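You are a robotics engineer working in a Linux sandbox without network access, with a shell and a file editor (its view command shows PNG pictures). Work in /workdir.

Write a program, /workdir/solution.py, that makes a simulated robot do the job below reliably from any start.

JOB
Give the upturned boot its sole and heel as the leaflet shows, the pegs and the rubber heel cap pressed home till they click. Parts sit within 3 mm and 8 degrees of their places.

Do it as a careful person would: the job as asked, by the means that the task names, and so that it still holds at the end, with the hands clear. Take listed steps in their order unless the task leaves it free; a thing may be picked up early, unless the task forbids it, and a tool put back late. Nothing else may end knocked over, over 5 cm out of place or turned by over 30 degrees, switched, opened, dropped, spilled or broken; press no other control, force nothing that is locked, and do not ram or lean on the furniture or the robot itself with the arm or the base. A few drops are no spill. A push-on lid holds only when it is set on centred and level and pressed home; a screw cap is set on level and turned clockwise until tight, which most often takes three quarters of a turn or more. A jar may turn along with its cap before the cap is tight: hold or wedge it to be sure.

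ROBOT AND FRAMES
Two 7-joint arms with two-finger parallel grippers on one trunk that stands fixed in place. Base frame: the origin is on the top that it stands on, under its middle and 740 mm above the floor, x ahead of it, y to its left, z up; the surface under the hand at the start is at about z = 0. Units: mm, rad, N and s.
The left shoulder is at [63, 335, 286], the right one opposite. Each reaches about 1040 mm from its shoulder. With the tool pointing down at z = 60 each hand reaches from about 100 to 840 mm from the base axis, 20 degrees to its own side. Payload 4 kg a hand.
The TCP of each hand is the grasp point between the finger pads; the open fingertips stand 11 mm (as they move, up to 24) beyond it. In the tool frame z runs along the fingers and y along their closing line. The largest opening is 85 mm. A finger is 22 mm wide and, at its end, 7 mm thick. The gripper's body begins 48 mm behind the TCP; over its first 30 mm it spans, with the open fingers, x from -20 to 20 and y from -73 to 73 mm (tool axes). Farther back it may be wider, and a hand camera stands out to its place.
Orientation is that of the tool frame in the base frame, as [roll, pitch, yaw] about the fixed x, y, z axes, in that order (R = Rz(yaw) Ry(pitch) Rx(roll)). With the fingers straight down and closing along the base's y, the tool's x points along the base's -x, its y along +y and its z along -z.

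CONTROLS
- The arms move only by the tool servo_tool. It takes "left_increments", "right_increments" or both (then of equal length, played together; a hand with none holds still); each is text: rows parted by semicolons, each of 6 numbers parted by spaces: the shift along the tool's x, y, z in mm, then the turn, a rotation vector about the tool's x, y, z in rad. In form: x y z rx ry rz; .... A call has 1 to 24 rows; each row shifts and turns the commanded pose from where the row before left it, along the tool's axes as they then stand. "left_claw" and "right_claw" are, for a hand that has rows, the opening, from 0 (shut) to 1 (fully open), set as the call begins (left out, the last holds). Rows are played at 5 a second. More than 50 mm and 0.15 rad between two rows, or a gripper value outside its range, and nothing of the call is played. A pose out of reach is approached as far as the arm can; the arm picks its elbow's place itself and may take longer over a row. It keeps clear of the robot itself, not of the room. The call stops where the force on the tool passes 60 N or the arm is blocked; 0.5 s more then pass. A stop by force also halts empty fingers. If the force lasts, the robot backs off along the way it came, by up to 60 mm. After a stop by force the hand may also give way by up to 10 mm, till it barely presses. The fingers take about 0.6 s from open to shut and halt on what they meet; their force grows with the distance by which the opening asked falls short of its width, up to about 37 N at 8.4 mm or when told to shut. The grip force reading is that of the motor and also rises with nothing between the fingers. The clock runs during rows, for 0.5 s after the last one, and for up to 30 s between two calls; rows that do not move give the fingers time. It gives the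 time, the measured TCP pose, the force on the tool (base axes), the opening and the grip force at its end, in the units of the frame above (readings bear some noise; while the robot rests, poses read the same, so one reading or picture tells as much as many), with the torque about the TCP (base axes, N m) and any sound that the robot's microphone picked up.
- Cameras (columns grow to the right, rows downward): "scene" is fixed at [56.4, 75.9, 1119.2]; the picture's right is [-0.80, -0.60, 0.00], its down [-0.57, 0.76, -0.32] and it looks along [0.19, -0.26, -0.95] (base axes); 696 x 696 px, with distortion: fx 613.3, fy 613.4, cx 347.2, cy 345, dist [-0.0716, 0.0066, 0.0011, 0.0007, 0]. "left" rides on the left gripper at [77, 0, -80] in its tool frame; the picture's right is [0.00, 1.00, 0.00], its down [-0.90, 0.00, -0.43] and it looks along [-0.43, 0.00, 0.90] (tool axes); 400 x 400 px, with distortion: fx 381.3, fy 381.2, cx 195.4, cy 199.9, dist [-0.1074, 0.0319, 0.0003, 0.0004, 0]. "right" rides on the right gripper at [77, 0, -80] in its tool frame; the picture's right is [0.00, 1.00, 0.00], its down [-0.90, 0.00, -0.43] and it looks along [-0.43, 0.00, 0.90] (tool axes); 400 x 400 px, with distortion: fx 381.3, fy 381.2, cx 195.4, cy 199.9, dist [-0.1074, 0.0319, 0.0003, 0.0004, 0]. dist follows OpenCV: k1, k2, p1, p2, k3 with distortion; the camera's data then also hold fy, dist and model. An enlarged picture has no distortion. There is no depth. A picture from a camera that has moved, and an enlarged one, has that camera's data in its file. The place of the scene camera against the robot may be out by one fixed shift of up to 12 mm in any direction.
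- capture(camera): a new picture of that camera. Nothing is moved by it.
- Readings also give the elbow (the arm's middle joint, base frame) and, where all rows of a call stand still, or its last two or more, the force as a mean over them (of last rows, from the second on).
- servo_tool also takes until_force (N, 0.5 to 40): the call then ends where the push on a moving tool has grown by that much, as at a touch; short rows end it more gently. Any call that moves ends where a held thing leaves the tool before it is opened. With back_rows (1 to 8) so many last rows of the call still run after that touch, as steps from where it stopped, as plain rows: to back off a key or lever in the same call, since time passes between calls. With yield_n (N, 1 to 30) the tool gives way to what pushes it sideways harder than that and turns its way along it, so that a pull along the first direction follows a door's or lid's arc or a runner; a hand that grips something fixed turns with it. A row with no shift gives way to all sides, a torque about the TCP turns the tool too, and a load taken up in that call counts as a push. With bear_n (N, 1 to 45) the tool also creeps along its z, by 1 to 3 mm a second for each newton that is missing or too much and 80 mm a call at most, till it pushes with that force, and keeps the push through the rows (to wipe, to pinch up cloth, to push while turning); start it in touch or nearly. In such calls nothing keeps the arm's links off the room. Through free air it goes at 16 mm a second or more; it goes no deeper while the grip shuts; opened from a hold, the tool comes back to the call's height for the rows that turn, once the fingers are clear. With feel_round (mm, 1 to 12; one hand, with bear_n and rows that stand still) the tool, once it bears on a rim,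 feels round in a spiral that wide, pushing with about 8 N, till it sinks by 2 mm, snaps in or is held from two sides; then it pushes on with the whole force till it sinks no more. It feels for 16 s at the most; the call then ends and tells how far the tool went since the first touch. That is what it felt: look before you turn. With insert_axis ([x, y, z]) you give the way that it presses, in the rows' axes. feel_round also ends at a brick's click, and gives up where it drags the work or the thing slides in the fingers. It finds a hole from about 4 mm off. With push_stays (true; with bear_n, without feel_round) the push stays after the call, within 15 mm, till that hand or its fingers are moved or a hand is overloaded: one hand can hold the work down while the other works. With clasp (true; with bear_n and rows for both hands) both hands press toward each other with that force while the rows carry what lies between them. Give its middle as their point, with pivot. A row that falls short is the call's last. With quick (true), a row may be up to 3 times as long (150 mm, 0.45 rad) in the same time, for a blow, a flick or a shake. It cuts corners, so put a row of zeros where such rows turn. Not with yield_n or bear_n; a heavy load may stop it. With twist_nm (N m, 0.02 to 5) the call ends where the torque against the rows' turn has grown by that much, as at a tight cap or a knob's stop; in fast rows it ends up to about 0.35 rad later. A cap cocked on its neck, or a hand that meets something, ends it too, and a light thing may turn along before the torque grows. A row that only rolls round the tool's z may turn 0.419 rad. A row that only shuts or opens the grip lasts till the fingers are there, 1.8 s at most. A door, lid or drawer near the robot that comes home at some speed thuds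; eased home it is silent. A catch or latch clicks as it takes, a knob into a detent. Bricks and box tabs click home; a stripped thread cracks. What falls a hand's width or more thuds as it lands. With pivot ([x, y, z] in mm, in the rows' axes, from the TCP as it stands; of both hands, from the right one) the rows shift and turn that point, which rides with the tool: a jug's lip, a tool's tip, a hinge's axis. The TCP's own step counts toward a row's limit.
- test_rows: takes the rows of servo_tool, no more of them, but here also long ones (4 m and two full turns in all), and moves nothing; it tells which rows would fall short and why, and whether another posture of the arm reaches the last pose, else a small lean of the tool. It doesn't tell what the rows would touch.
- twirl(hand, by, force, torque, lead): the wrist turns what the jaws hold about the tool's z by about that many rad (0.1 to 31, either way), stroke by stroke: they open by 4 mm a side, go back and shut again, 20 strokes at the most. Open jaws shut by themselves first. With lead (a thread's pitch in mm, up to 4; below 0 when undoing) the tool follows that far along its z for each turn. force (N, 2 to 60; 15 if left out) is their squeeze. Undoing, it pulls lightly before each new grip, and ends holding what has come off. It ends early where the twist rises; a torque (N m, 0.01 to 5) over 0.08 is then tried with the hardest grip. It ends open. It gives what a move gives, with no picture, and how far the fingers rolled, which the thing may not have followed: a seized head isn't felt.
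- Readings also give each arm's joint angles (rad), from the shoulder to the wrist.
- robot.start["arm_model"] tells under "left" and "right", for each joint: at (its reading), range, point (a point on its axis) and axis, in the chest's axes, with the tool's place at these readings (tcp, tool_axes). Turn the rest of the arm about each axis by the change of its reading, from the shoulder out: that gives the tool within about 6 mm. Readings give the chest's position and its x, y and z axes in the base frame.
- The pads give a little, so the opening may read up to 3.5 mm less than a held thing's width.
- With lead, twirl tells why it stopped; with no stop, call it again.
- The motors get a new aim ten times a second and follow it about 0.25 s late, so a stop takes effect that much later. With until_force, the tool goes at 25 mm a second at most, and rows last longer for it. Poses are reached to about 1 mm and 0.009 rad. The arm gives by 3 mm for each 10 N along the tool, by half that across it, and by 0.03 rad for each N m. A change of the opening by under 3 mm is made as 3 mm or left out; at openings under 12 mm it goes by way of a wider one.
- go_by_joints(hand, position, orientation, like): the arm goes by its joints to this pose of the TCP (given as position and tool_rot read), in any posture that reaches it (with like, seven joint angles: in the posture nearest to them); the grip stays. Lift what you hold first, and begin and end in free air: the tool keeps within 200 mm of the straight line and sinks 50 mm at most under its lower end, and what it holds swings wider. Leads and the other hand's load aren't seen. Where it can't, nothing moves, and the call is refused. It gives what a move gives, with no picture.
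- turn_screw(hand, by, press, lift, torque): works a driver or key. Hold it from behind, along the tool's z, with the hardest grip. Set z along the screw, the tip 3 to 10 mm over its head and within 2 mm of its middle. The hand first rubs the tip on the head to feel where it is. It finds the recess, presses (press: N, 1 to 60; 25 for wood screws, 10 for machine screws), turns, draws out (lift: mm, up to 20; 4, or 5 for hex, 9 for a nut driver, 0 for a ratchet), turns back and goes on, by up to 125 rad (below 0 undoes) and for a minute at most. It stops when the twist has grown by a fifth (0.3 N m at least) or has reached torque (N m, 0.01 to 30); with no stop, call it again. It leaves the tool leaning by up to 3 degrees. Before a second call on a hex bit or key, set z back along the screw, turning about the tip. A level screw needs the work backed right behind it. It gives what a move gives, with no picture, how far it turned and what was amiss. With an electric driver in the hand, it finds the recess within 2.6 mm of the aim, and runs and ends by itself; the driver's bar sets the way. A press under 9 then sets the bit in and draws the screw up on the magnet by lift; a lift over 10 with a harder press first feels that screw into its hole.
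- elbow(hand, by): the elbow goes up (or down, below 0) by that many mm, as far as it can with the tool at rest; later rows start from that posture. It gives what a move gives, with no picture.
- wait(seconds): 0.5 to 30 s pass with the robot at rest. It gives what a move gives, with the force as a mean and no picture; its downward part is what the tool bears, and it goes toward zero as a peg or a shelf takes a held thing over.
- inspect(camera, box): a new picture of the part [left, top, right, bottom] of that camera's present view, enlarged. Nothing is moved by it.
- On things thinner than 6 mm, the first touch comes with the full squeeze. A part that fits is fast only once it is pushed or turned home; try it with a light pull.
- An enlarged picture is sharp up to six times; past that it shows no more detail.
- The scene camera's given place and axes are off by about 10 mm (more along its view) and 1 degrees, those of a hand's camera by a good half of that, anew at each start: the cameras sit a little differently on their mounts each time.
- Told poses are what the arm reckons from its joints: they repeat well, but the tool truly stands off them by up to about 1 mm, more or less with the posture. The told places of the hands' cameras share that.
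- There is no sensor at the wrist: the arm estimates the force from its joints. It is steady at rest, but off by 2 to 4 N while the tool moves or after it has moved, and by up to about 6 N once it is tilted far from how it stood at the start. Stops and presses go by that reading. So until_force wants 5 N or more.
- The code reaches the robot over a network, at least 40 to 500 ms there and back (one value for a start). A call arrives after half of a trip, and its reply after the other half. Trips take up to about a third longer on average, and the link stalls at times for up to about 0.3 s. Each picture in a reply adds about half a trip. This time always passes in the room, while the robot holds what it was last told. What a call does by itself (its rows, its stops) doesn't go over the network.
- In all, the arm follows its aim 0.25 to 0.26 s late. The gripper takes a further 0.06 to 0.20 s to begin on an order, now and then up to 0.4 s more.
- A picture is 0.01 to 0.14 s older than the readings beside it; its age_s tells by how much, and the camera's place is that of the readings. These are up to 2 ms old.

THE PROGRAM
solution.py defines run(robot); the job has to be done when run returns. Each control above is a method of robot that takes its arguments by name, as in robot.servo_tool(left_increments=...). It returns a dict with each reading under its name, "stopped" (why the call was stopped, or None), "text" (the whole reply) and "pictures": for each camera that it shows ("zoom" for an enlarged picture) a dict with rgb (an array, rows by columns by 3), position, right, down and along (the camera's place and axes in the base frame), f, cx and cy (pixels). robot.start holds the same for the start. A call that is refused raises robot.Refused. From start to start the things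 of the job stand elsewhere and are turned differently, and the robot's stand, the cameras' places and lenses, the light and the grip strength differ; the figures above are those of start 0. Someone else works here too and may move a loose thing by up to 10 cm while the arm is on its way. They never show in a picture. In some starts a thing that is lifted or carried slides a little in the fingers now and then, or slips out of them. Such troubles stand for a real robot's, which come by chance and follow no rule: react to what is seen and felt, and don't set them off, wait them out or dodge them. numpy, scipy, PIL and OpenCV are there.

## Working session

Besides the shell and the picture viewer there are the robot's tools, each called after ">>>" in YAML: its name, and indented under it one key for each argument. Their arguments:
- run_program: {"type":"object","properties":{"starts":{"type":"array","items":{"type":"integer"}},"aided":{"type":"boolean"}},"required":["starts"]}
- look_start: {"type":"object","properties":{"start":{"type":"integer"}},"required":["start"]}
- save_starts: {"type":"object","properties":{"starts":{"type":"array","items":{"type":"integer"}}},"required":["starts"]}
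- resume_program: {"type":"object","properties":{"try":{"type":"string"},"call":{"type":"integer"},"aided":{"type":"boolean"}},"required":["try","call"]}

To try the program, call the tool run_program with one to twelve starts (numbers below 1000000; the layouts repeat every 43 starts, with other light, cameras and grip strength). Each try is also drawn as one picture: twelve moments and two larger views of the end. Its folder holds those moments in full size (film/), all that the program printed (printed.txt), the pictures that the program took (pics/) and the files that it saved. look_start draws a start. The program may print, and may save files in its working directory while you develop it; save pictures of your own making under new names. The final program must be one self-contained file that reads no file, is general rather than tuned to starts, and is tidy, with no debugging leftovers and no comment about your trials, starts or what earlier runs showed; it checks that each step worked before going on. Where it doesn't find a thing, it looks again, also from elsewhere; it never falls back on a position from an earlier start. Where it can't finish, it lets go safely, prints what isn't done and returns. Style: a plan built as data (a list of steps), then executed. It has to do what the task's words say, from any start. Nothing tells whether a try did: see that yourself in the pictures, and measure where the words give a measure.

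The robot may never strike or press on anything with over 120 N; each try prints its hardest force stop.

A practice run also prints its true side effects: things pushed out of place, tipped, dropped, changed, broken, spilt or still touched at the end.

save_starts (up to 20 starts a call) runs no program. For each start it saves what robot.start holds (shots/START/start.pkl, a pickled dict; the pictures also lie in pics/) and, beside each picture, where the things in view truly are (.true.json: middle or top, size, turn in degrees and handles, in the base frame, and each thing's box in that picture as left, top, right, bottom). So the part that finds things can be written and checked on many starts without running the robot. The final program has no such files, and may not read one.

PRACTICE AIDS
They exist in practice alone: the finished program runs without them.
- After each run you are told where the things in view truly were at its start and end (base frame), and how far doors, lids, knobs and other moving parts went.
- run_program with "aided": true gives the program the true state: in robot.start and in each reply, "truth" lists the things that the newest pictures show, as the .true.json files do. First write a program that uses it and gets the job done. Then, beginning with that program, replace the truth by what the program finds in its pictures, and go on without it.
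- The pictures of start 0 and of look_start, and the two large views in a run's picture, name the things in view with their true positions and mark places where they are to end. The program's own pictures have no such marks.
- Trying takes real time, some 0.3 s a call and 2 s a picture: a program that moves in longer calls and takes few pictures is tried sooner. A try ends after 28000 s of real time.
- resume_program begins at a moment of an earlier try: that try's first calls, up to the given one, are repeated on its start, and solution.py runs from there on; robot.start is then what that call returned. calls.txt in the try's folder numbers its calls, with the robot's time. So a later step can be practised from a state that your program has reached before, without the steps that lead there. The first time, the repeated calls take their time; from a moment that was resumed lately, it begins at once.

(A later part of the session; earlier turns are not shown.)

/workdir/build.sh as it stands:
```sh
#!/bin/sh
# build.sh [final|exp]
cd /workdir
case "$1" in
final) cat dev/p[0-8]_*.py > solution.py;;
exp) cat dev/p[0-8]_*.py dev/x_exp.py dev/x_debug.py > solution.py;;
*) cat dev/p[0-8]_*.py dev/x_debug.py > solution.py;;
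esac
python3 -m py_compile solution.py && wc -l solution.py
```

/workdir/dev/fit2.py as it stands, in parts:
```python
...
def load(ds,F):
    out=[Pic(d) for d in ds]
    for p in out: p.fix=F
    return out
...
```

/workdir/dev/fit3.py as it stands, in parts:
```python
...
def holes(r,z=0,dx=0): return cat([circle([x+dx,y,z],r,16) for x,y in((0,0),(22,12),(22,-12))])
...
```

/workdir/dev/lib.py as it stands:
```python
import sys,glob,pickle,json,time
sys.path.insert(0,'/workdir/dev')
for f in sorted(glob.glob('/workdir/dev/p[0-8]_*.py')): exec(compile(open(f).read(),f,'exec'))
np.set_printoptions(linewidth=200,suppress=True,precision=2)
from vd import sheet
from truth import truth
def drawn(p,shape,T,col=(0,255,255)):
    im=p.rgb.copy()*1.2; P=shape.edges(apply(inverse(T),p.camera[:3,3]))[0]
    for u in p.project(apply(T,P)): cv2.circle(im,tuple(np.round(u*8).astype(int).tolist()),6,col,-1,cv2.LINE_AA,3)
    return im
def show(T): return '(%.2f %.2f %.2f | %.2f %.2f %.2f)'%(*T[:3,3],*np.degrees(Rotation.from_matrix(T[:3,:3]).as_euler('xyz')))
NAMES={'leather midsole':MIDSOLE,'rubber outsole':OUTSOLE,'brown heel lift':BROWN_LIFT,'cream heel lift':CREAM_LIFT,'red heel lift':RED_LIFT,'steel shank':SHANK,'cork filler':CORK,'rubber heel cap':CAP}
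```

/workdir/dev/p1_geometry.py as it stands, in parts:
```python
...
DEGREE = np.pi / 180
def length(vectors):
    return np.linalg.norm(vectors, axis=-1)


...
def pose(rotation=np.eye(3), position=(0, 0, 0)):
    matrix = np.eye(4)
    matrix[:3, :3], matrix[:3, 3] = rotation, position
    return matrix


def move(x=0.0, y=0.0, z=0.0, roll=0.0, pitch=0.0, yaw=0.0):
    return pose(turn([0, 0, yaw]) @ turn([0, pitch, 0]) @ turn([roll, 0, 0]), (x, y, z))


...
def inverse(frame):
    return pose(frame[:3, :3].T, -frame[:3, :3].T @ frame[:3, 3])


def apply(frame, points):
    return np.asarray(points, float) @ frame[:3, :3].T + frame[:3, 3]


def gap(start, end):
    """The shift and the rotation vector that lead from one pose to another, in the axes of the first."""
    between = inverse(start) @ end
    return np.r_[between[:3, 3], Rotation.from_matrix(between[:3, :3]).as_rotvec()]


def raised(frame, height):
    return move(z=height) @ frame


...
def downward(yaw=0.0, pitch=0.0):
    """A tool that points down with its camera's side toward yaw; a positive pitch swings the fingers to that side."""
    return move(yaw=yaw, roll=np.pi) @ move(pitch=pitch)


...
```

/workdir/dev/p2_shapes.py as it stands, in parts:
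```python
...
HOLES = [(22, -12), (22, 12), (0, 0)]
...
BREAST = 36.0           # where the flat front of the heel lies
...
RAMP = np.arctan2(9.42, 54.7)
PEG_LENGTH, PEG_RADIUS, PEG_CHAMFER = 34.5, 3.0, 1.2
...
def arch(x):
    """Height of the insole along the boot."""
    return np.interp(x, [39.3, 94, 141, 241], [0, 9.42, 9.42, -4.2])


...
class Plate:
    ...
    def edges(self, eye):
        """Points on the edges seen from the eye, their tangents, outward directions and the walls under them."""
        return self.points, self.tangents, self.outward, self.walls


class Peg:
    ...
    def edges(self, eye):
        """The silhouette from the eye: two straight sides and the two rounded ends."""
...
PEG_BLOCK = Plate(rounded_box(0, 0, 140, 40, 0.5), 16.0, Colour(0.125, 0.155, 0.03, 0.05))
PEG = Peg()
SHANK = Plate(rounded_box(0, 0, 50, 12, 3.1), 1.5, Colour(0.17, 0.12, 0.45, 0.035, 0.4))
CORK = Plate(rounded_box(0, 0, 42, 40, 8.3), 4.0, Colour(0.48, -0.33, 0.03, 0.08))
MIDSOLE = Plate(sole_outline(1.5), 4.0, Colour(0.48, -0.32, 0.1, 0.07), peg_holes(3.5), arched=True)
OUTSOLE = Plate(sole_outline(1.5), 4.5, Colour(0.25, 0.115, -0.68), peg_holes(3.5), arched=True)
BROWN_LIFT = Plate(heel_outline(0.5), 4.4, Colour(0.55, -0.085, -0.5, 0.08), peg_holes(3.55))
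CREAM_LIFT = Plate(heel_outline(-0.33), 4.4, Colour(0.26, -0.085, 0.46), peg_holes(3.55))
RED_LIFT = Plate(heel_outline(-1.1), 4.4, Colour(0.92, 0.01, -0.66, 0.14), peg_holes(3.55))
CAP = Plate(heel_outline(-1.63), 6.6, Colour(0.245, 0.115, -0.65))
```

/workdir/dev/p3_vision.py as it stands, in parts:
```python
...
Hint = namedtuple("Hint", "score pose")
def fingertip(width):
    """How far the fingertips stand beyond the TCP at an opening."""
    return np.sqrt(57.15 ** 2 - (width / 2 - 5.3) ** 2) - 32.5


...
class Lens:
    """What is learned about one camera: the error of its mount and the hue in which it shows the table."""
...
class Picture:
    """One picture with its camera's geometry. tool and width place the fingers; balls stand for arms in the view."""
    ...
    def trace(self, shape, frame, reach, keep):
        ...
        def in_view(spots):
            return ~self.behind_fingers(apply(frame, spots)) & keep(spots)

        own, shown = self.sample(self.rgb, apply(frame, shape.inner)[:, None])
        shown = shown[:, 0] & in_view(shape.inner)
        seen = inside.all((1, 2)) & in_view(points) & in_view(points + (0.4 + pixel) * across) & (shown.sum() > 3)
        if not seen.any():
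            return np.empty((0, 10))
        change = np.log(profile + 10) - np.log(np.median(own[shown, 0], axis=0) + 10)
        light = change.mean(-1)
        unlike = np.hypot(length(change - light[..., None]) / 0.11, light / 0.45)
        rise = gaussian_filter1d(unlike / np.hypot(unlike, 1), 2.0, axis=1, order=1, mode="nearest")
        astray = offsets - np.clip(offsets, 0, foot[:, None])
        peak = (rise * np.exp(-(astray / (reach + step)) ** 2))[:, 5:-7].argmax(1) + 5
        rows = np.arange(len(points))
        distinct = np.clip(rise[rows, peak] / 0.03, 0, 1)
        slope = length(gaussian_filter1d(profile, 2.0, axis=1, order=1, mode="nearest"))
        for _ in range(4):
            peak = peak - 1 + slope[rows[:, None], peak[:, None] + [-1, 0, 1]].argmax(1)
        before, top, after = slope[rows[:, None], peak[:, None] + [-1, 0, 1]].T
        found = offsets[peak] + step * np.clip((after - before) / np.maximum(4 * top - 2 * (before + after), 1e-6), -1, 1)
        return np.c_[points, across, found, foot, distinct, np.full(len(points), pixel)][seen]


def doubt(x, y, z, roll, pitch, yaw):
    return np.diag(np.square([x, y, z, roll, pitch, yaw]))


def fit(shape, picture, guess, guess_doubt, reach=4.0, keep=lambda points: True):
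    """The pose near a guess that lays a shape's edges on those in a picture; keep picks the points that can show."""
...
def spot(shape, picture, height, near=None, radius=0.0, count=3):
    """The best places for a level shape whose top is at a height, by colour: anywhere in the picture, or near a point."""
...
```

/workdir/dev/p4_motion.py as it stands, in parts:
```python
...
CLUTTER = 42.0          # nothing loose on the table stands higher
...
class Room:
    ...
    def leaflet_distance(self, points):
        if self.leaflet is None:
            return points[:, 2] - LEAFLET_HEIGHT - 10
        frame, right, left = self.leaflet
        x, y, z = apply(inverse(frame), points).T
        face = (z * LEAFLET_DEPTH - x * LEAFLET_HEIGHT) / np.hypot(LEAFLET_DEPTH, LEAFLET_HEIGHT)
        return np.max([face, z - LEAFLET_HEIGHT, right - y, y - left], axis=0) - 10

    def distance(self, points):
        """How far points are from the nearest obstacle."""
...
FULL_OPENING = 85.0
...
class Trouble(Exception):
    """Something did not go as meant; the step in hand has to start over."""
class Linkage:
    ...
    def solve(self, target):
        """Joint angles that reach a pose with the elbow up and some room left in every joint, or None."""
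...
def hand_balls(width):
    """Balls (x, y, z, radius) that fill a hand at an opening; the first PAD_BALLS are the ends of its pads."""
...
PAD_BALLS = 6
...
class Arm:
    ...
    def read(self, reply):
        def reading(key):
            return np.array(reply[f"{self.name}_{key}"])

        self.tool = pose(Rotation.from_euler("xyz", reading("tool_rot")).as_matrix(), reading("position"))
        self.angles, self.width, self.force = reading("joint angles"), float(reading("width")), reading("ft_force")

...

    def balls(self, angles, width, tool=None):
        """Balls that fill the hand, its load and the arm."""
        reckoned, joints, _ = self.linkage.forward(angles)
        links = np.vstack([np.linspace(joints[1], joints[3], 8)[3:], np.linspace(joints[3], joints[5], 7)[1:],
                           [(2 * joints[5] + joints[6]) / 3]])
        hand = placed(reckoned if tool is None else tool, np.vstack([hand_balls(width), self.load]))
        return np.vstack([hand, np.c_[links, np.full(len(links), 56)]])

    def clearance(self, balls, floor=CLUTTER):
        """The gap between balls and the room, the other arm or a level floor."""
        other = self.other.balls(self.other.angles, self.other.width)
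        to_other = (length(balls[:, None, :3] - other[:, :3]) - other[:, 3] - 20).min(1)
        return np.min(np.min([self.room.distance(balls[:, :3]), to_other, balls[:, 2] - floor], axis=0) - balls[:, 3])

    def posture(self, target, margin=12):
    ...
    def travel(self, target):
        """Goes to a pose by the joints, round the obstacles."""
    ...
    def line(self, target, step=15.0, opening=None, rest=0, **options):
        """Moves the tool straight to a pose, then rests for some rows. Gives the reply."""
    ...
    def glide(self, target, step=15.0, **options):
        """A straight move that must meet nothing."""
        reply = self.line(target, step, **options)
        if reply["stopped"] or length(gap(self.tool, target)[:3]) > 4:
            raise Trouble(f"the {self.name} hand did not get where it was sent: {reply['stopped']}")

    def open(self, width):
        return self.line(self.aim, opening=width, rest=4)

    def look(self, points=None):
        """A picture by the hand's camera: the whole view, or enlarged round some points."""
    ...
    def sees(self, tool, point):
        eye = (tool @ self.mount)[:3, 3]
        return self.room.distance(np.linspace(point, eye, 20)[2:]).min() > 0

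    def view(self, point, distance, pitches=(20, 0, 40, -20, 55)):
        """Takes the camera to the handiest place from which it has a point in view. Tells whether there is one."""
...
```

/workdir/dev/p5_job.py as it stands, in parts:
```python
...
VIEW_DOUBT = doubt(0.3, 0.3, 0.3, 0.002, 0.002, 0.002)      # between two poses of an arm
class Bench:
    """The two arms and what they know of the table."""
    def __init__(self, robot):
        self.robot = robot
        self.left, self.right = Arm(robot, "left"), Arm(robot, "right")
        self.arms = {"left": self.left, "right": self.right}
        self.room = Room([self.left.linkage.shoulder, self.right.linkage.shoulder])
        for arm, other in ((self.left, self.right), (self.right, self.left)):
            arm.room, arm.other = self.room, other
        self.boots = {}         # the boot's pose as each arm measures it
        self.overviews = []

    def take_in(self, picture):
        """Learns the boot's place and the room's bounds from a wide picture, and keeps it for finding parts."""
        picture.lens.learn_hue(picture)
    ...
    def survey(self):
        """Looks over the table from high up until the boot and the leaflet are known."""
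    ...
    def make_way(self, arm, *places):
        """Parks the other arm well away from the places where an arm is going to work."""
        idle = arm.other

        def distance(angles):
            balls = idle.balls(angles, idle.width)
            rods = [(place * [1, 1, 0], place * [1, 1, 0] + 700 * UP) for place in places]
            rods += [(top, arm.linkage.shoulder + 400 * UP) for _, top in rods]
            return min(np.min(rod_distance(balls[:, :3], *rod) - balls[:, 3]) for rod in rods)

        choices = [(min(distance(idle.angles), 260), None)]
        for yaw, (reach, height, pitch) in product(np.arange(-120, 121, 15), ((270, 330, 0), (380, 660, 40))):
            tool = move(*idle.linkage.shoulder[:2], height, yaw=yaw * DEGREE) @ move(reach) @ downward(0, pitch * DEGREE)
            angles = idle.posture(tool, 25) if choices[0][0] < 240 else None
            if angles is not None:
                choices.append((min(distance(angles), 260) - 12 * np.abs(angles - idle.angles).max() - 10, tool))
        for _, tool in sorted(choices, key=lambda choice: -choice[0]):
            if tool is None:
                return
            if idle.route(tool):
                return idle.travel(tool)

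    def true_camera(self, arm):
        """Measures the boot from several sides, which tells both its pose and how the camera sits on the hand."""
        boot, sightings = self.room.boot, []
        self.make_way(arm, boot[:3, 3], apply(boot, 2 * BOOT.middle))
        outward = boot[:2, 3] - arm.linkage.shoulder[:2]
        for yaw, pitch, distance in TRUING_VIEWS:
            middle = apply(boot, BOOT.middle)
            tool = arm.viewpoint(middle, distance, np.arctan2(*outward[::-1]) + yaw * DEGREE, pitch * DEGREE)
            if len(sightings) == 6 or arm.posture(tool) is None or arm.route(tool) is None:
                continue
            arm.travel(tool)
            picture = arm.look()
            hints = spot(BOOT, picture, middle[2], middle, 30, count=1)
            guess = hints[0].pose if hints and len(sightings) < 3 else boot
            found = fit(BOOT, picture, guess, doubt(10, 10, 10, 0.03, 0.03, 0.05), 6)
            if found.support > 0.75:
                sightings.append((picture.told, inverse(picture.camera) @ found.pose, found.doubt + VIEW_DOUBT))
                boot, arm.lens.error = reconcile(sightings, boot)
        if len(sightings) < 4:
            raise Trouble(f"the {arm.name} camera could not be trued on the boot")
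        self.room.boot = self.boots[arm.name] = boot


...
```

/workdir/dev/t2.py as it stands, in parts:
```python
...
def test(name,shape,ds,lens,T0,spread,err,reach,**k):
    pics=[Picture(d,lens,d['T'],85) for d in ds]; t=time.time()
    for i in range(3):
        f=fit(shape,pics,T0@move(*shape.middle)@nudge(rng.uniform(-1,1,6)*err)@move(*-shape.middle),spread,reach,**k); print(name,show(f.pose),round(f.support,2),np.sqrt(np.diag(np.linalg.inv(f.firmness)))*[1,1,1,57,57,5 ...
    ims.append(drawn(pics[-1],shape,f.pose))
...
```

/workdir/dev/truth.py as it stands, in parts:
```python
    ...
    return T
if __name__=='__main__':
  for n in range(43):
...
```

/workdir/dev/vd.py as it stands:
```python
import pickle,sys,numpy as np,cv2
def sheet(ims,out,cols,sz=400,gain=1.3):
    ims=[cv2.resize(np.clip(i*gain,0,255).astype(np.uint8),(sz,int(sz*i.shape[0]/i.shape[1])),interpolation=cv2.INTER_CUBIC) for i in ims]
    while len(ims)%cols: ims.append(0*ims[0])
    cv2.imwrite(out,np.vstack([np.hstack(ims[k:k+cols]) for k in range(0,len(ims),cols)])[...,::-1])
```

>>> run_program:
  starts: [17]

```text
start 17: the program ran to its end; ended at 109 s after 34 calls; force stops 0; side effects: none; picture: runs/012_start17/film.png
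truly, at the start (base frame, mm): leather midsole middle [174.0, 90.0, 5.0], turned -56.0 degrees; rubber outsole middle [292.0, 308.0, 12.0], turned 52.0 degrees; brown heel lift middle [465.0, -338.0, 19.0], turned -93.0 degrees; cream heel lift middle [473.0, -169.0, 19.0], turned -93.0 degrees; red heel lift middle [469.0, -254.0, 19.0], turned -93.0 degrees; steel shank middle [373.0, -165.0, 19.0], turned -93.0 degrees; cork filler middle [369.0, -250.0, 19.0], turned -93.0 degrees; beech peg middle [240.0, -117.0, 21.0], turned -87.0 degrees; beech peg middle [242.0, -157.0, 21.0], turned -87.0 degrees; beech peg middle [244.0, -197.0, 21.0], turned -87.0 degrees; rubber heel cap middle [365.0, -335.0, 21.0], turned -93.0 degrees; leaflet middle [641.0, 67.0, 133.0], turned -90.0 degrees; spindle middle [396.0, -806.0, 24.0], turned -90.0 degrees
truly, at the end (base frame, mm): leather midsole middle [174.0, 90.0, 5.0], turned -56.0 degrees; rubber outsole middle [292.0, 308.0, 12.0], turned 52.0 degrees; brown heel lift middle [465.0, -338.0, 19.0], turned -93.0 degrees; cream heel lift middle [473.0, -169.0, 19.0], turned -93.0 degrees; red heel lift middle [469.0, -254.0, 19.0], turned -93.0 degrees; steel shank middle [373.0, -165.0, 19.0], turned -93.0 degrees; beech peg middle [240.0, -117.0, 21.0], turned -87.0 degrees; beech peg middle [242.0, -157.0, 21.0], turned -87.0 degrees; beech peg middle [244.0, -197.0, 21.0], turned -87.0 degrees; rubber heel cap middle [365.0, -335.0, 21.0], turned -93.0 degrees; peg block middle [242.0, -157.0, 8.0], turned -87.0 degrees; heel board middle [414.0, -252.0, 9.0], turned -93.0 degrees; leaflet middle [641.0, 67.0, 133.0], turned -90.0 degrees
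 0.12 -90.19) sup 1.00 moved [-0.09 -0.11 -0.08 -0.31  0.12 -0.1 ]
TRUED left (315.84 125.30 142.77 | 0.00 0.00 -90.11) (-2.58 -0.41 6.33 | -0.54 0.03 -0.32)
  l travel t66 [389.2 520.  660. ] err [-0.17 -0.16 -0.53  0.22 -0.12 -0.02] w85.3 F[ 2. -1.  1.]   
  r travel t70 [300.2  16.3 344.8] err [ 0.07 -0.5   0.02 -0.03 -0.02  0.26] w85.3 F[-1. -1. -1.]   
   fit7 BOOT p11 (304.93 128.91 149.14 | -0.09 0.46 -89.64) sup 1.00 moved [-1.46  0.51  5.72 -0.09  0.46  0.36]
  r travel t73 [313.9  62.3 245.1] err [ 0.16  0.09 -0.77  0.02 -0.1  -0.06] w85.3 F[ 0. -0.  0.]   
   fit8 BOOT p12 (304.95 127.19 144.30 | -0.63 -0.12 -89.63) sup 0.99 moved [ 0.45 -0.3   1.78 -0.63 -0.13  0.37]
  r travel t78 [290.2  56.7 255.4] err [-0.44 -0.17 -0.06 -0.03  0.13 -0.22] w85.3 F[ 0. -0. -1.]   
   fit9 BOOT p13 (317.54 135.86 143.47 | -0.22 0.13 -89.72) sup 1.00 moved [-3.48 -1.36  0.12 -0.22  0.13  0.28]
  r travel t90 [337.6  12.8 250.2] err [ 0.37 -0.22 -0.07  0.01  0.04 -0.1 ] w85.3 F[-1. -1.  0.]   
   fit10 BOOT p14 (316.50 126.92 143.39 | 0.18 0.07 -89.81) sup 1.00 moved [-0.35  0.13  0.16  0.18  0.07 -0.02]
  r travel t94 [302.6  69.7 293.1] err [-0.1   0.02  0.05  0.21  0.    0.12] w85.3 F[-1.  0. -1.]   
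   fit11 BOOT p15 (315.99 127.14 143.73 | -0.18 0.13 -89.81) sup 0.99 moved [-0.4  -0.29  0.32 -0.18  0.13  0.01]
  r travel t104 [313.4  86.6 270.3] err [ 0.01  0.32  0.21 -0.1  -0.19 -0.36] w85.3 F[-0.  1. -1.]   
   fit12 BOOT p16 (316.36 126.73 142.81 | -0.07 0.05 -89.81) sup 1.00 moved [ 0.01  0.16 -0.27 -0.07  0.05  0.02]
TRUED right (316.28 126.73 143.03 | 0.00 0.00 -89.82) (9.46 -4.85 5.14 | -0.23 0.27 0.21)
  r travel t109 [ 265.7 -142.4  149.1] err [ 0.08 -0.34 -0.4  -0.11 -0.    0.05] w85.3 F[-1.  1. -2.]   
   fit13 PEG_BLOCK p17 (241.43 -155.89 -1.89 | 0.22 -0.22 93.09) sup 1.00 moved [ 1.07  0.05 -1.89  0.21 -0.23 -2.9 ]
  r travel t109 [ 243.8 -196.    91.3] err [ 25.1  -52.09 -58.25 -23.11  10.05 130.85] w85.3 F[-1.  1. -2.]   
Traceback (most recent call last):
  File "solution.py", line 952, in run
    try: _run(robot)
         ~~~~^^^^^^^
  File "solution.py", line 899, in run
    arm.travel(raised(G(top,yaw),40)); arm.open(24)
    ~~~~~~~~~~^^^^^^^^^^^^^^^^^^^^^^^
  File "solution.py", line 941, in g
    try: return f(self,target,*a,**k)
                ~^^^^^^^^^^^^^^^^^^^^
  File "solution.py", line 696, in travel
    raise Trouble(f"the {self.name} arm has no free way")
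<run_path>.Trouble: the right arm has no free way

pictures 18 real 51
```

```bash
cd /workdir; cat > dev/p6_parts.py <<'E'


# ----------------------------------------------------------------------------------------------------- finding parts

def corners(shape, frame, margin):
    """The corners of a box round a posed shape."""
    points = shape.edges(shape.middle + [300, 0, 100])[0]
    return apply(frame, list(product(*zip(points.min(0) - margin, points.max(0) + margin))))


def tilted(shape, frame, **angles):
    return frame @ move(*shape.middle, **angles) @ move(*-shape.middle)


def recognise(shape, picture, point, radius):
    """The best fit of a loose plate near a point in a picture, or None."""
    best = None
    for hint in spot(shape, picture, point[2], point, radius, count=2):
        if shape.arched:
            guesses = [tilted(shape, hint.pose, yaw=yaw, pitch=pitch) for yaw in (0, np.pi) for pitch in (0, -0.3, 0.3)]
            spread, reach = doubt(10, 10, 15, 0.25, 0.25, 0.1), 9
        else:
            guesses, spread, reach = [hint.pose], doubt(5, 5, 12, 0.02, 0.02, 0.1), 4
        for guess in guesses if hint.score > 0.3 else ():
            found = fit(shape, picture, guess, spread, reach)
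            if found.support > (best.support if best else 0.65):
                best = found
            if found.support > 0.9:
                return found
    return best


def locate(bench, shape, last=None):
    """Looks closely at the likely places of a loose plate until it is found. Gives the fit and the arm that saw it."""
    height, tried = 17 + shape.thickness if shape.size < 100 else 16, []
    hints = [Hint(2.0, last)] if last is not None else []
    hints += [hint for picture in bench.overviews for hint in spot(shape, picture, height) if hint.score > 0.35]
    for hint in sorted(hints, key=lambda hint: -hint.score):
        point = apply(hint.pose, shape.middle)
        if any(length(point - other) < 50 for other in tried) or bench.room.leaflet_distance(point[None])[0] < -25:
            continue
        tried.append(point)
        arm = bench.view(point, 190 + 0.55 * shape.size)
        found = arm and recognise(shape, bench.take_in(arm.look()), point, 40)
        if found:
            return found, arm
    raise Trouble("it was not found")


def above_block(points):
    return points[..., 2] > 14


def locate_peg(bench):
    block, arm = locate(bench, PEG_BLOCK, bench.block)
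    bench.block = block.pose
    pegs = [fit(PEG, bench.overviews[-1], block.pose @ move(x, 0, 4.2), doubt(1, 1, 1, 0.02, 0.02, 0.01), 2, above_block)
            for x in (-40, 0, 40)]
    pegs = [peg for peg in pegs if peg.support > 0.6]
    if not pegs:
        raise Trouble("no peg is left in the block")
    return max(pegs, key=lambda peg: length(peg.pose[:3, 3] - bench.right.linkage.shoulder)), arm
E
cat > dev/p7_steps.py <<'E'


# ------------------------------------------------------------------------------------------------------------- grips

Grip = namedtuple("Grip", "tool width cost")    # the tool's pose in the part's frame
HOVER = 45.0            # how far the hand stands back from a part while it measures it
PAD_HALF_WIDTH = 11.0


def grips_at(point, yaws, pitches, width, cost=0.0):
    """Grips that put the middle of the fingertips at a point of a part."""
    return [Grip(move(*point) @ downward(yaw * DEGREE, pitch * DEGREE) @ move(z=-fingertip(width)), width,
                 cost + abs(pitch) / 8) for yaw, pitch in product(yaws, pitches)]


def heel_grips(shape):
    """Between the flat front and the round back."""
    back = shape.outline[:, 0].min()
    return grips_at(((back + BREAST) / 2, 0, 0.8), (90, -90), (0, 8, -8), BREAST - back)


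def sole_grips(shape):
    """Across the sole, best at the waist with the camera over the holes."""
    grips = []
    for x, cost in ((55, 0), (66, 0.4), (40, 0.6)):
        sides = shape.outline[np.abs(shape.outline[:, 0] - x) < PAD_HALF_WIDTH, 1]
        place = move(x, (sides.max() + sides.min()) / 2, arch(x), pitch=-np.arctan2(arch(x + 11) - arch(x - 11), 22))
        for yaw, extra in ((180, 0), (0, 1.5)):
            grips += [grip._replace(tool=place @ grip.tool)
                      for grip in grips_at((0, 0, -1.5), (yaw,), (0, 10, -10, 20, -20, 32, -32), np.ptp(sides), cost + extra)]
    return grips


def opening_for(grip):
    return min(grip.width + 12, FULL_OPENING)


def backed(tool, distance):
    return tool @ move(z=-distance)


def workable(arm, tool, width, lift):
    """Joint angles with which an arm works at a pose and at the lifted one that it comes from, or None."""
    angles, before = arm.linkage.solve(tool), arm.linkage.solve(lift)
    if angles is None or before is None or np.abs(angles - before).max() > 0.6:
        return None
    for frame, joints in ((tool, angles), (lift, before)):
        balls = arm.balls(joints, width, frame, loaded=False)
        if arm.clearance(balls[PAD_BALLS:], floor=0, alone=True) < 1.5:
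            return None
    return angles


def seatings(bench, arm, step, held):
    """The tool's poses that put a held part in its place and that the arm can take, the handiest first."""
    choices = []
    for twin in step.twins:
        tool = bench.boots.get(arm.name, bench.room.boot) @ step.seat @ twin @ inverse(held)
        angles = workable(arm, raised(tool, step.release), step.width + 8, raised(tool, step.entry + 14))
        if angles is not None:
            choices.append((abs(angles[6]) + abs(angles[2]) + abs(angles[4]), twin))
    return [twin for _, twin in sorted(choices, key=lambda choice: choice[0])]


def choose_grip(bench, step, frame, arms):
    """The arm and the grip that suit best both for taking a part where it lies and for putting it in its place."""
    choices = []
    for arm, grip in product(arms, step.grips):
        tool = frame @ grip.tool
        angles = workable(arm, tool, opening_for(grip), backed(tool, HOVER))
        if angles is not None:
            strain = 0.25 * abs(angles[6]) + abs(angles[2]) + abs(angles[4]) + 1.5 * (arm is not bench.active)
            choices.append((grip.cost + strain, arm, grip))
    for _, arm, grip in sorted(choices, key=lambda choice: choice[0]):
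        if seatings(bench, arm, step, inverse(grip.tool)):
            return arm, grip
    raise Trouble("no hand can take it where it lies")


# ---------------------------------------------------------------------------------------------------------- handling

def measure_held(arm, shape, held):
    """The pose of a held part in the hand."""
    frame = arm.tool @ held
    found = fit(shape, arm.look(corners(shape, frame, 6)), frame, doubt(1, 1, 0.5, 0.04, 0.04, 0.04), 3)
    if found.support < 0.5:
        raise Trouble("it is not seen in the hand")
    return inverse(arm.tool) @ found.pose


def pick(bench, step):
    """Finds a part and takes it. Gives the arm and the part's pose in its hand."""
    shape = step.shape
    found, seen_by = locate_peg(bench) if shape is PEG else locate(bench, shape)
    keep = above_block if shape is PEG else lambda points: True
    arm, grip = choose_grip(bench, step, found.pose, bench.arms.values())
    bench.make_way(arm, found.pose[:3, 3], bench.room.boot[:3, 3])
    arm.travel(backed(found.pose @ grip.tool, HOVER))
    arm.open(opening_for(grip))
    spread = found.doubt + VIEW_DOUBT * (2 if arm is seen_by else 40)
    found = fit(shape, arm.look(corners(shape, found.pose, 8)), found.pose, spread, 4, keep)
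    if found.support < 0.6:
        raise Trouble("it no longer lies where it was seen")
    tool = found.pose @ grip.tool
    arm.glide(backed(tool, 14))
    arm.line(tool, 3, until_force=8)
    arm.open(0)
    if abs(arm.width - grip.width + 1) > 4:
        raise Trouble("the fingers did not close on it")
    held = inverse(arm.tool) @ found.pose
    arm.glide(raised(tool, 50), 8)
    return arm, measure_held(arm, shape, held)


def place(bench, arm, step, held):
    """Carries a held part to the boot and lets it down into its place."""
    twins = seatings(bench, arm, step, held)
    if not twins:
        raise Trouble("it cannot be put in its place as it is held")
    seat = bench.boots[arm.name] @ step.seat @ twins[0]
    arm.load = np.c_[apply(held, step.shape.inner[::4]), np.full(len(step.shape.inner[::4]), 5)]
    arm.travel(raised(seat @ inverse(held), step.entry + 22))
    held = measure_held(arm, step.shape, held)
    tool = seat @ inverse(held)
    arm.glide(raised(tool, step.entry + 4), 6)
    arm.line(raised(tool, step.release - step.push / 3), 1.5, until_force=step.push or 12)
    print("   at", gap(seat, arm.tool @ held) * [1, 1, 1, 57, 57, 57])
    arm.open(arm.width + 9)
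    arm.load = np.empty((0, 4))
    arm.glide(raised(arm.aim, 45))
    keep = (lambda points: points[..., 2] > 12) if step.shape is PEG else lambda points: True
    fit(step.shape, arm.look(corners(step.shape, seat, 8)), seat, doubt(0.5, 0.5, 3, 0.03, 0.03, 0.03), 3, keep)


# -------------------------------------------------------------------------------------------------------------- plan

Step = namedtuple("Step", "name shape seat twins grips width entry release push")
HALF_TURNS = [move(), move(yaw=np.pi)]
PEG_DEPTH = 9.5
PEG_TOP = PEG_LENGTH - PEG_DEPTH


def peg_step(number):
    grips = grips_at((0, 0, PEG_LENGTH - 10), range(0, 360, 15), (0, 10, -10, 20, -20, 30, -30), 6)
    return Step(f"peg {number + 1}", PEG, move(*HOLES[number], -PEG_DEPTH),
                [move(yaw=yaw * DEGREE) for yaw in range(0, 360, 15)], grips, 6, PEG_DEPTH, 0, 30)


def layer_step(name, shape, height, release):
    grips = sole_grips(shape) if shape.arched else heel_grips(shape)
    return Step(name, shape, move(z=height), [move()], grips, grips[0].width, PEG_TOP - height, release, 0)


PLAN = [
    peg_step(0), peg_step(1), peg_step(2),
    Step("steel shank", SHANK, move(66.5, 0, arch(66.5), pitch=-RAMP) @ move(z=-4), HALF_TURNS,
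         grips_at((0, 0, -1), (0, 180), (0, 8, -8), 12), 12, 6, 5.8, 0),
    Step("cork filler", CORK, move(118, 3.5, arch(118) - 4), HALF_TURNS,
         grips_at((0, 0, 1), (0, 180), (0, 8, -8), 40) + grips_at((0, 0, 1), (90, -90), (0, 8, -8), 42), 42, 4, 3.4, 0),
    layer_step("leather midsole", MIDSOLE, 0, 1.5),
    layer_step("rubber outsole", OUTSOLE, 4, 2.5),
    layer_step("brown heel lift", BROWN_LIFT, 8.5, 1),
    layer_step("cream heel lift", CREAM_LIFT, 12.9, 1),
    layer_step("red heel lift", RED_LIFT, 17.3, 1),
    layer_step("rubber heel cap", CAP, 21.7, 0)._replace(push=30),
]
E
cat > dev/p8_run.py <<'E'


def run(robot):
    bench = Bench(robot)
    bench.survey()
    for arm in (bench.left, bench.right):
        bench.true_camera(arm)
    for step in PLAN:
        print("STEP", step.name)
        arm, held = pick(bench, step)
        place(bench, arm, step, held)
        if step.shape is PEG:
            bench.room.pegs.append(step.seat[:2, 3])
E
python3 - <<'E'
s=open('/workdir/dev/p4_motion.py').read()
s=s.replace("def balls(self, angles, width, tool=None):","def balls(self, angles, width, tool=None, loaded=True):")
s=s.replace("np.vstack([hand_balls(width), self.load]))","np.vstack([hand_balls(width), self.load[:len(self.load) * loaded]]))")
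s=s.replace('''    def clearance(self, balls, floor=CLUTTER):
        """The gap between balls and the room, the other arm or a level floor."""
        other = self.other.balls(self.other.angles, self.other.width)
        to_other = (length(balls[:, None, :3] - other[:, :3]) - other[:, 3] - 20).min(1)
        return np.min(np.min([self.room.distance(balls[:, :3]), to_other, balls[:, 2] - floor], axis=0) - balls[:, 3])
''','''    def clearance(self, balls, floor=CLUTTER, alone=False):
        """The gap between balls and the room, a level floor or, unless alone, the other arm."""
        gaps = np.minimum(self.room.distance(balls[:, :3]), balls[:, 2] - floor)
        if not alone:
            other = self.other.balls(self.other.angles, self.other.width)
            gaps = np.minimum(gaps, (length(balls[:, None, :3] - other[:, :3]) - other[:, 3] - 20).min(1))
        return np.min(gaps - balls[:, 3])
''')
s=s.replace("return self.room.distance(np.linspace(point, eye, 20)[2:]).min() > 0","return self.room.distance(np.linspace(point, eye, 20)[3:]).min() > -5")
open('/workdir/dev/p4_motion.py','w').write(s)
s=open('/workdir/dev/p5_job.py').read()
s=s.replace("""        self.overviews = []
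""","""        self.overviews = []
        self.active = self.right
        self.block = None
""")
s=s.replace("""        idle = arm.other

""","""        self.active, idle = arm, arm.other

""")
s=s.replace('''    def true_camera(self''','''    def view(self, point, distance):
        """Brings a camera to look at a point. Gives its arm, or None."""
        def effort(arm):
            return abs(length(point[:2] - arm.linkage.shoulder[:2]) - 350) + 120 * (arm is not self.active)

        for arm in sorted(self.arms.values(), key=effort):
            self.make_way(arm, point)
            if arm.view(point, distance):
                return arm
        return None

    def true_camera(self''')
open('/workdir/dev/p5_job.py','w').write(s)
E
./build.sh
```

```text
1180 solution.py
```

>>> run_program:
  starts: [17]

```text
start 17: the program ran to its end; ended at 135 s after 46 calls; force stops 0; side effects: peg is still touched; picture: runs/013_start17/film.png
truly, at the start (base frame, mm): leather midsole middle [174.0, 90.0, 5.0], turned -56.0 degrees; rubber outsole middle [292.0, 308.0, 12.0], turned 52.0 degrees; brown heel lift middle [465.0, -338.0, 19.0], turned -93.0 degrees; cream heel lift middle [473.0, -169.0, 19.0], turned -93.0 degrees; red heel lift middle [469.0, -254.0, 19.0], turned -93.0 degrees; steel shank middle [373.0, -165.0, 19.0], turned -93.0 degrees; cork filler middle [369.0, -250.0, 19.0], turned -93.0 degrees; beech peg middle [240.0, -117.0, 21.0], turned -87.0 degrees; beech peg middle [242.0, -157.0, 21.0], turned -87.0 degrees; beech peg middle [244.0, -197.0, 21.0], turned -87.0 degrees; rubber heel cap middle [365.0, -335.0, 21.0], turned -93.0 degrees; leaflet middle [641.0, 67.0, 133.0], turned -90.0 degrees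; spindle middle [396.0, -806.0, 24.0], turned -90.0 degrees
truly, at the end (base frame, mm): leather midsole middle [174.0, 90.0, 5.0], turned -56.0 degrees; rubber outsole middle [292.0, 308.0, 12.0], turned 52.0 degrees; brown heel lift middle [465.0, -338.0, 19.0], turned -93.0 degrees; red heel lift middle [469.0, -254.0, 19.0], turned -93.0 degrees; steel shank middle [373.0, -165.0, 19.0], turned -93.0 degrees; cork filler middle [369.0, -250.0, 19.0], turned -93.0 degrees; beech peg middle [306.0, 105.0, 184.0], turned -45.0 degrees; beech peg middle [242.0, -157.0, 21.0], turned -87.0 degrees; rubber heel cap middle [365.0, -335.0, 21.0], turned -93.0 degrees; sole board middle [411.0, 305.0, 14.0], turned -85.0 degrees; peg block middle [242.0, -157.0, 8.0], turned -87.0 degrees; leaflet middle [641.0, 67.0, 133.0], turned -90.0 degrees; heel board middle [414.0, -252.0, 9.0], turned -93.0 degrees
fit11 BOOT p15 (316.33 126.94 142.88 | -0.13 0.09 -89.94) sup 1.00 moved [-0.25 -0.1  -0.04 -0.13  0.09 -0.04]
  r travel t104 [313.4  86.7 270.3] err [-0.28 -0.39 -0.09 -0.11 -0.13 -0.2 ] w85.3 F[-0.  1. -2.]   
   fit12 BOOT p16 (316.32 126.45 142.60 | -0.04 0.10 -89.93) sup 1.00 moved [ 0.24 -0.06 -0.16 -0.04  0.1  -0.01]
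STEP peg 1
  r travel t108 [ 264.2 -144.9  186.4] err [ 0.38  0.04 -0.3  -0.11 -0.12  0.05] w85.3 F[-0.  0. -1.]   
   fit13 PEG_BLOCK p17 (241.39 -155.90 -2.50 | 0.70 -0.52 92.99) sup 0.98 moved [ 0.15 -0.26 -2.5   0.68 -0.54 -3.01]
   fit14 PEG p17 (243.82 -195.56 1.28 | 0.72 -0.39 92.99) sup 0.49 moved [ 0.35 -0.31 -0.05  0.02  0.13  0.  ]
   fit15 PEG p17 (242.00 -156.96 1.52 | -0.69 -0.08 92.98) sup 0.61 moved [-0.92 -0.09 -0.18 -1.39  0.45 -0.01]
   fit16 PEG p17 (240.38 -116.14 1.98 | -1.35 -0.23 92.99) sup 0.61 moved [-0.12 -0.4  -0.08 -2.05  0.29 -0.  ]
  r travel t120 [ 238.2 -116.6   96.1] err [-0.01 -0.25  0.06 -0.19 -0.16 -0.24] w85.3 F[-1. -1.  0.]   
  r line t122 [ 238.2 -116.6   96.1] err [ 0.15  0.22  0.16 -0.19 -0.16 -0.24] w18.3 F[-1. -1.  0.] {'opening': 18, 'rest': 4}  
   fit17 PEG p18 (240.00 -115.73 1.82 | -1.37 -0.49 92.99) sup 0.76 moved [ 0.35  0.37 -0.15 -0.02 -0.26 -0.  ]
  r line t124 [ 238.5 -116.4   64.9] err [-0.52 -0.11  0.19 -0.03  0.15 -0.18] w18.3 F[-1.  0. -1.]   
  r line t125 [ 238.8 -116.2   50.9] err [-0.36 -0.02  0.2   0.09  0.15 -0.18] w18.3 F[-1. -0.  0.] {'until_force': 8}  
  r line t127 [ 238.8 -116.2   50.9] err [-0.45 -0.06 -0.    0.09  0.15 -0.18] w5.5 F[-1. -0.  0.] {'opening': 0, 'rest': 4}  
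  r line t129 [ 238.8 -116.2  100.9] err [ 0.23  0.07  0.51  0.09  0.27 -0.13] w5.5 F[-0.  0. -1.]   
   fit18 PEG p19 (238.96 -115.80 51.52 | -0.02 0.30 92.91) sup 0.83 moved [ 0.15  1.4   0.24  1.46  0.83 -0.01]
  r travel t135 [305.  104.3 213.5] err [ 0.2   0.05 -0.07  0.28 -0.06  0.03] w5.5 F[-2. -0.  0.]   
   fit19 PEG p20 (304.39 104.93 164.68 | 0.36 -0.68 135.04) sup 0.29 moved [-0.13 -0.19 -0.05  0.23 -0.43 -0.  ]
Traceback (most recent call last):
  File "solution.py", line 1178, in run
    try: _run(robot)
         ~~~~^^^^^^^
  File "solution.py", line 1137, in run
    place(bench, arm, step, held)
    ~~~~~^^^^^^^^^^^^^^^^^^^^^^^^
  File "solution.py", line 1083, in place
    held = measure_held(arm, step.shape, held)
  File "solution.py", line 1047, in measure_held
    raise Trouble("it is not seen in the hand")
<run_path>.Trouble: it is not seen in the hand

pictures 21 real 59
```

```bash
cd /workdir; wc -l dev/p[0-8]_*.py | tail -9; cat > dev/dv.py <<'E'
from lib import *
def load(run):
    d=glob.glob(f'/workdir/runs/{run}*/debug.pkl')[-1] if '_' not in run else f'/workdir/runs/{run}/debug.pkl'
    return pickle.load(open(d,'rb'))
def pic(P,n,error=None):
    r=P[n]; l=Lens(); l.error=r['error'] if error is None else error; l.table_hue=r['hue']; p=Picture(r['data'],l,r['tool'],r['width']); return p
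if __name__=='__main__':
    P,F=load(sys.argv[1]); ims=[]
    for a in sys.argv[2:]:
        if a[0]=='p': im=pic(P,int(a[1:])).rgb*1.2
        else:
            name,n,g,gd,f,e=F[int(a)]; im=drawn(pic(P,n,e),globals()[name],f[0])
        im=np.ascontiguousarray(im); cv2.putText(im,a,(3,16),0,0.6,(255,0,0),2); ims.append(im)
    sheet(ims,'/workdir/pics/a.png',min(4,len(ims)),380,1)
E
python3 dev/dv.py 013 13 15 17 18 19
```

```text
   87 dev/p1_geometry.py
  125 dev/p2_shapes.py
  235 dev/p3_vision.py
  323 dev/p4_motion.py
  128 dev/p5_job.py
   62 dev/p6_parts.py
  166 dev/p7_steps.py
   13 dev/p8_run.py
 1139 total
```

View /workdir/pics/a.png

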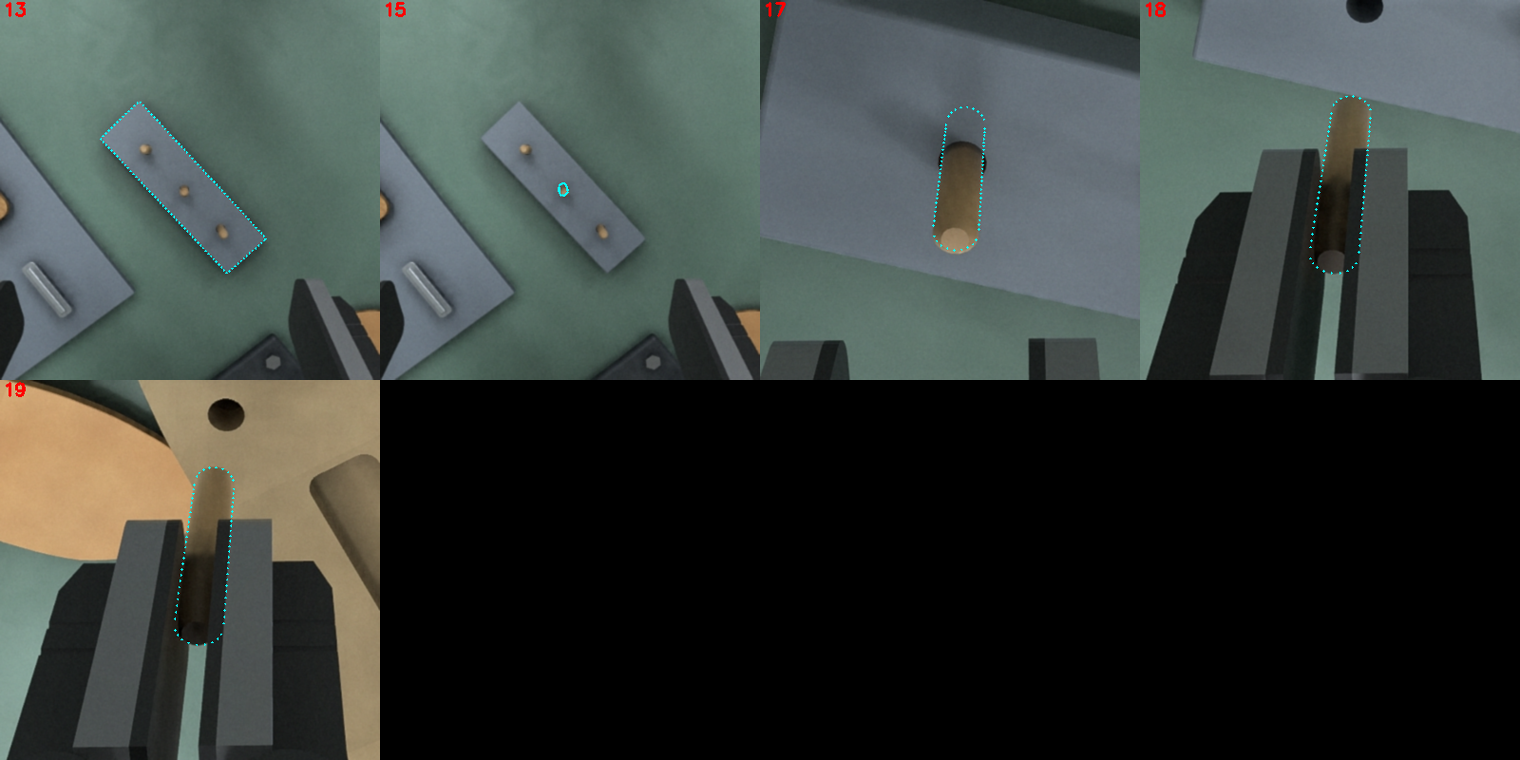

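```bash
cd /workdir; python3 - <<'E'
s=open('/workdir/dev/p3_vision.py').read()
a=s.index("        change = np.log(profile"); b=s.index("        astray = ")
s=s[:a]+'''        change = np.log(profile + 10) - np.log(np.median(own[shown, 0], axis=0) + 10)
        light = change.mean(-1, keepdims=True)
        change = (change - light) / 0.11 + light / 0.6
        rise = length(gaussian_filter1d(change, 2.0, axis=1, order=1, mode="nearest"))
        rise = rise / np.hypot(1, rise / 0.25) / (1 + np.sum(np.roll(change, 5, axis=1) ** 2, axis=-1))
'''+s[b:]
s=s.replace("distinct = np.clip(rise[rows, peak] / 0.03, 0, 1)","distinct = np.clip(rise[rows, peak] / 0.04, 0, 1)")
open('/workdir/dev/p3_vision.py','w').write(s)
E
cat > dev/refit.py <<'E'
from dv import *
P,F=load(sys.argv[1]); ims=[]
for i in (map(int,sys.argv[2:]) if len(sys.argv)>2 else range(len(F))):
    name,n,g,gd,f,e=F[i][:6]; s=globals()[name]; p=pic(P,n,e)
    reach=F[i][6] if len(F[i])>6 else 3
    r=fit(s,p,g,gd,reach); print(i,name,'old %.2f new %.2f'%(f[2],r.support),gap(f[0]@move(*s.middle),r.pose@move(*s.middle))*[1,1,1,57,57,57])
E
python3 dev/refit.py 013 1 5 9 12 13 18 19; sed -i 's/fit(shape,pics,T0/fit(shape,pics[-1],T0/; s/,spread,reach,\*\*k); print/,doubt(*spread),reach,**k); print/; s/np.linalg.inv(f.firmness)/f.doubt/; s/range(3)/range(2)/' dev/t2.py; python3 dev/t2.py
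```

```text
1 BOOT old 0.95 new 0.95 [ 0. -0.  0.  0.  0.  0.]
5 BOOT old 0.99 new 1.00 [ 0.01  0.   -0.   -0.    0.01  0.  ]
9 BOOT old 1.00 new 1.00 [-0.   -0.    0.    0.01  0.    0.  ]
12 BOOT old 1.00 new 1.00 [-0.  0. -0. -0. -0. -0.]
13 PEG_BLOCK old 0.98 new 0.98 [ 0. -0. -0. -0.  0. -0.]
18 PEG old 0.83 new 1.00 [ 0.01 -0.02  0.03  0.04  0.05 -0.  ]
19 PEG old 0.29 new 0.71 [ 0.    0.01 -0.01  0.01  0.01 -0.01]
(316.50 126.81 142.92 | -0.05 0.06 -89.99)
boot0 (316.40 126.84 142.45 | -0.22 0.01 -90.00) 1.0 [0.17 0.08 0.37 0.57 0.24 0.08] 0.07s
boot0 (316.40 126.85 142.47 | -0.16 0.02 -90.00) 1.0 [0.17 0.08 0.37 0.57 0.24 0.08] 0.13s
boot16 (316.38 126.79 142.92 | -0.03 0.04 -89.98) 1.0 [0.14 0.12 0.37 0.48 0.24 0.11] 0.07s
boot16 (316.38 126.78 142.90 | -0.03 0.04 -89.98) 1.0 [0.14 0.12 0.37 0.48 0.24 0.11] 0.13s
boot32 (316.50 126.75 142.95 | -0.17 0.09 -89.98) 0.99 [0.14 0.09 0.22 0.86 0.26 0.09] 0.06s
boot32 (316.51 126.75 142.94 | -0.20 0.09 -89.99) 0.99 [0.14 0.09 0.22 0.86 0.26 0.09] 0.11s
mid (126.71 156.64 -0.08 | -0.00 1.58 -55.51) 1.0 [0.35 0.25 0.52 0.42 0.69 0.37] 0.05s
mid (128.44 156.98 2.79 | 1.89 3.80 -56.95) 1.0 [0.39 0.29 0.55 0.43 0.76 0.43] 0.10s
out (242.20 245.02 -2.83 | -1.35 -4.55 50.56) 0.93 [0.49 0.28 0.66 0.56 0.94 0.49] 0.05s
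out (242.13 245.05 -3.01 | -1.32 -4.64 50.51) 0.93 [0.49 0.28 0.66 0.56 0.94 0.48] 0.10s
brown (465.37 -326.16 16.99 | 0.07 0.37 -92.31) 1.0 [0.33 0.55 0.79 0.29 0.29 0.22] 0.08s
brown (465.39 -326.17 16.96 | 0.07 0.37 -92.31) 1.0 [0.33 0.55 0.79 0.29 0.29 0.22] 0.15s
cream (473.02 -156.61 17.34 | -0.13 -0.41 -92.92) 1.0 [0.21 0.52 0.76 0.3  0.35 0.27] 0.07s
cream (472.98 -156.62 17.39 | -0.15 -0.43 -92.93) 1.0 [0.21 0.52 0.76 0.3  0.35 0.27] 0.14s
red (469.49 -241.40 16.79 | 0.02 -0.15 -92.74) 1.0 [0.07 0.49 0.72 0.3  0.39 0.27] 0.07s
red (469.53 -241.41 16.73 | 0.04 -0.14 -92.73) 1.0 [0.07 0.49 0.72 0.3  0.39 0.27] 0.14s
cap (369.47 -326.28 6.63 | -3.22 -4.05 -93.97) 0.84 [0.38 0.48 1.23 0.62 0.57 0.3 ] 0.05s
cap (369.38 -327.16 8.18 | -0.36 3.50 -92.41) 1.0 [0.54 0.4  1.15 0.65 0.33 0.26] 0.10s
cork (369.57 -249.94 16.06 | -5.26 -0.76 -92.95) 1.0 [0.05 0.22 0.54 0.41 0.53 0.25] 0.04s
cork (369.07 -249.83 16.30 | -0.25 -0.13 -92.66) 1.0 [0.05 0.15 0.51 0.5  0.6  0.22] 0.08s
shank (373.27 -164.49 15.14 | -0.16 -0.36 -92.81) 1.0 [0.67 0.61 2.05 1.6  1.98 0.61] 0.03s
shank (373.33 -164.45 14.93 | -0.03 -0.21 -92.77) 1.0 [0.67 0.6  2.04 1.6  1.99 0.6 ] 0.05s
peg (240.22 -155.67 2.60 | 0.29 1.19 0.00) 1.0 [0.92 0.08 0.99 0.3  2.66 0.06] 0.03s
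peg (240.24 -155.67 2.63 | 0.29 1.20 0.00) 1.0 [0.92 0.08 0.99 0.3  2.66 0.06] 0.06s
```

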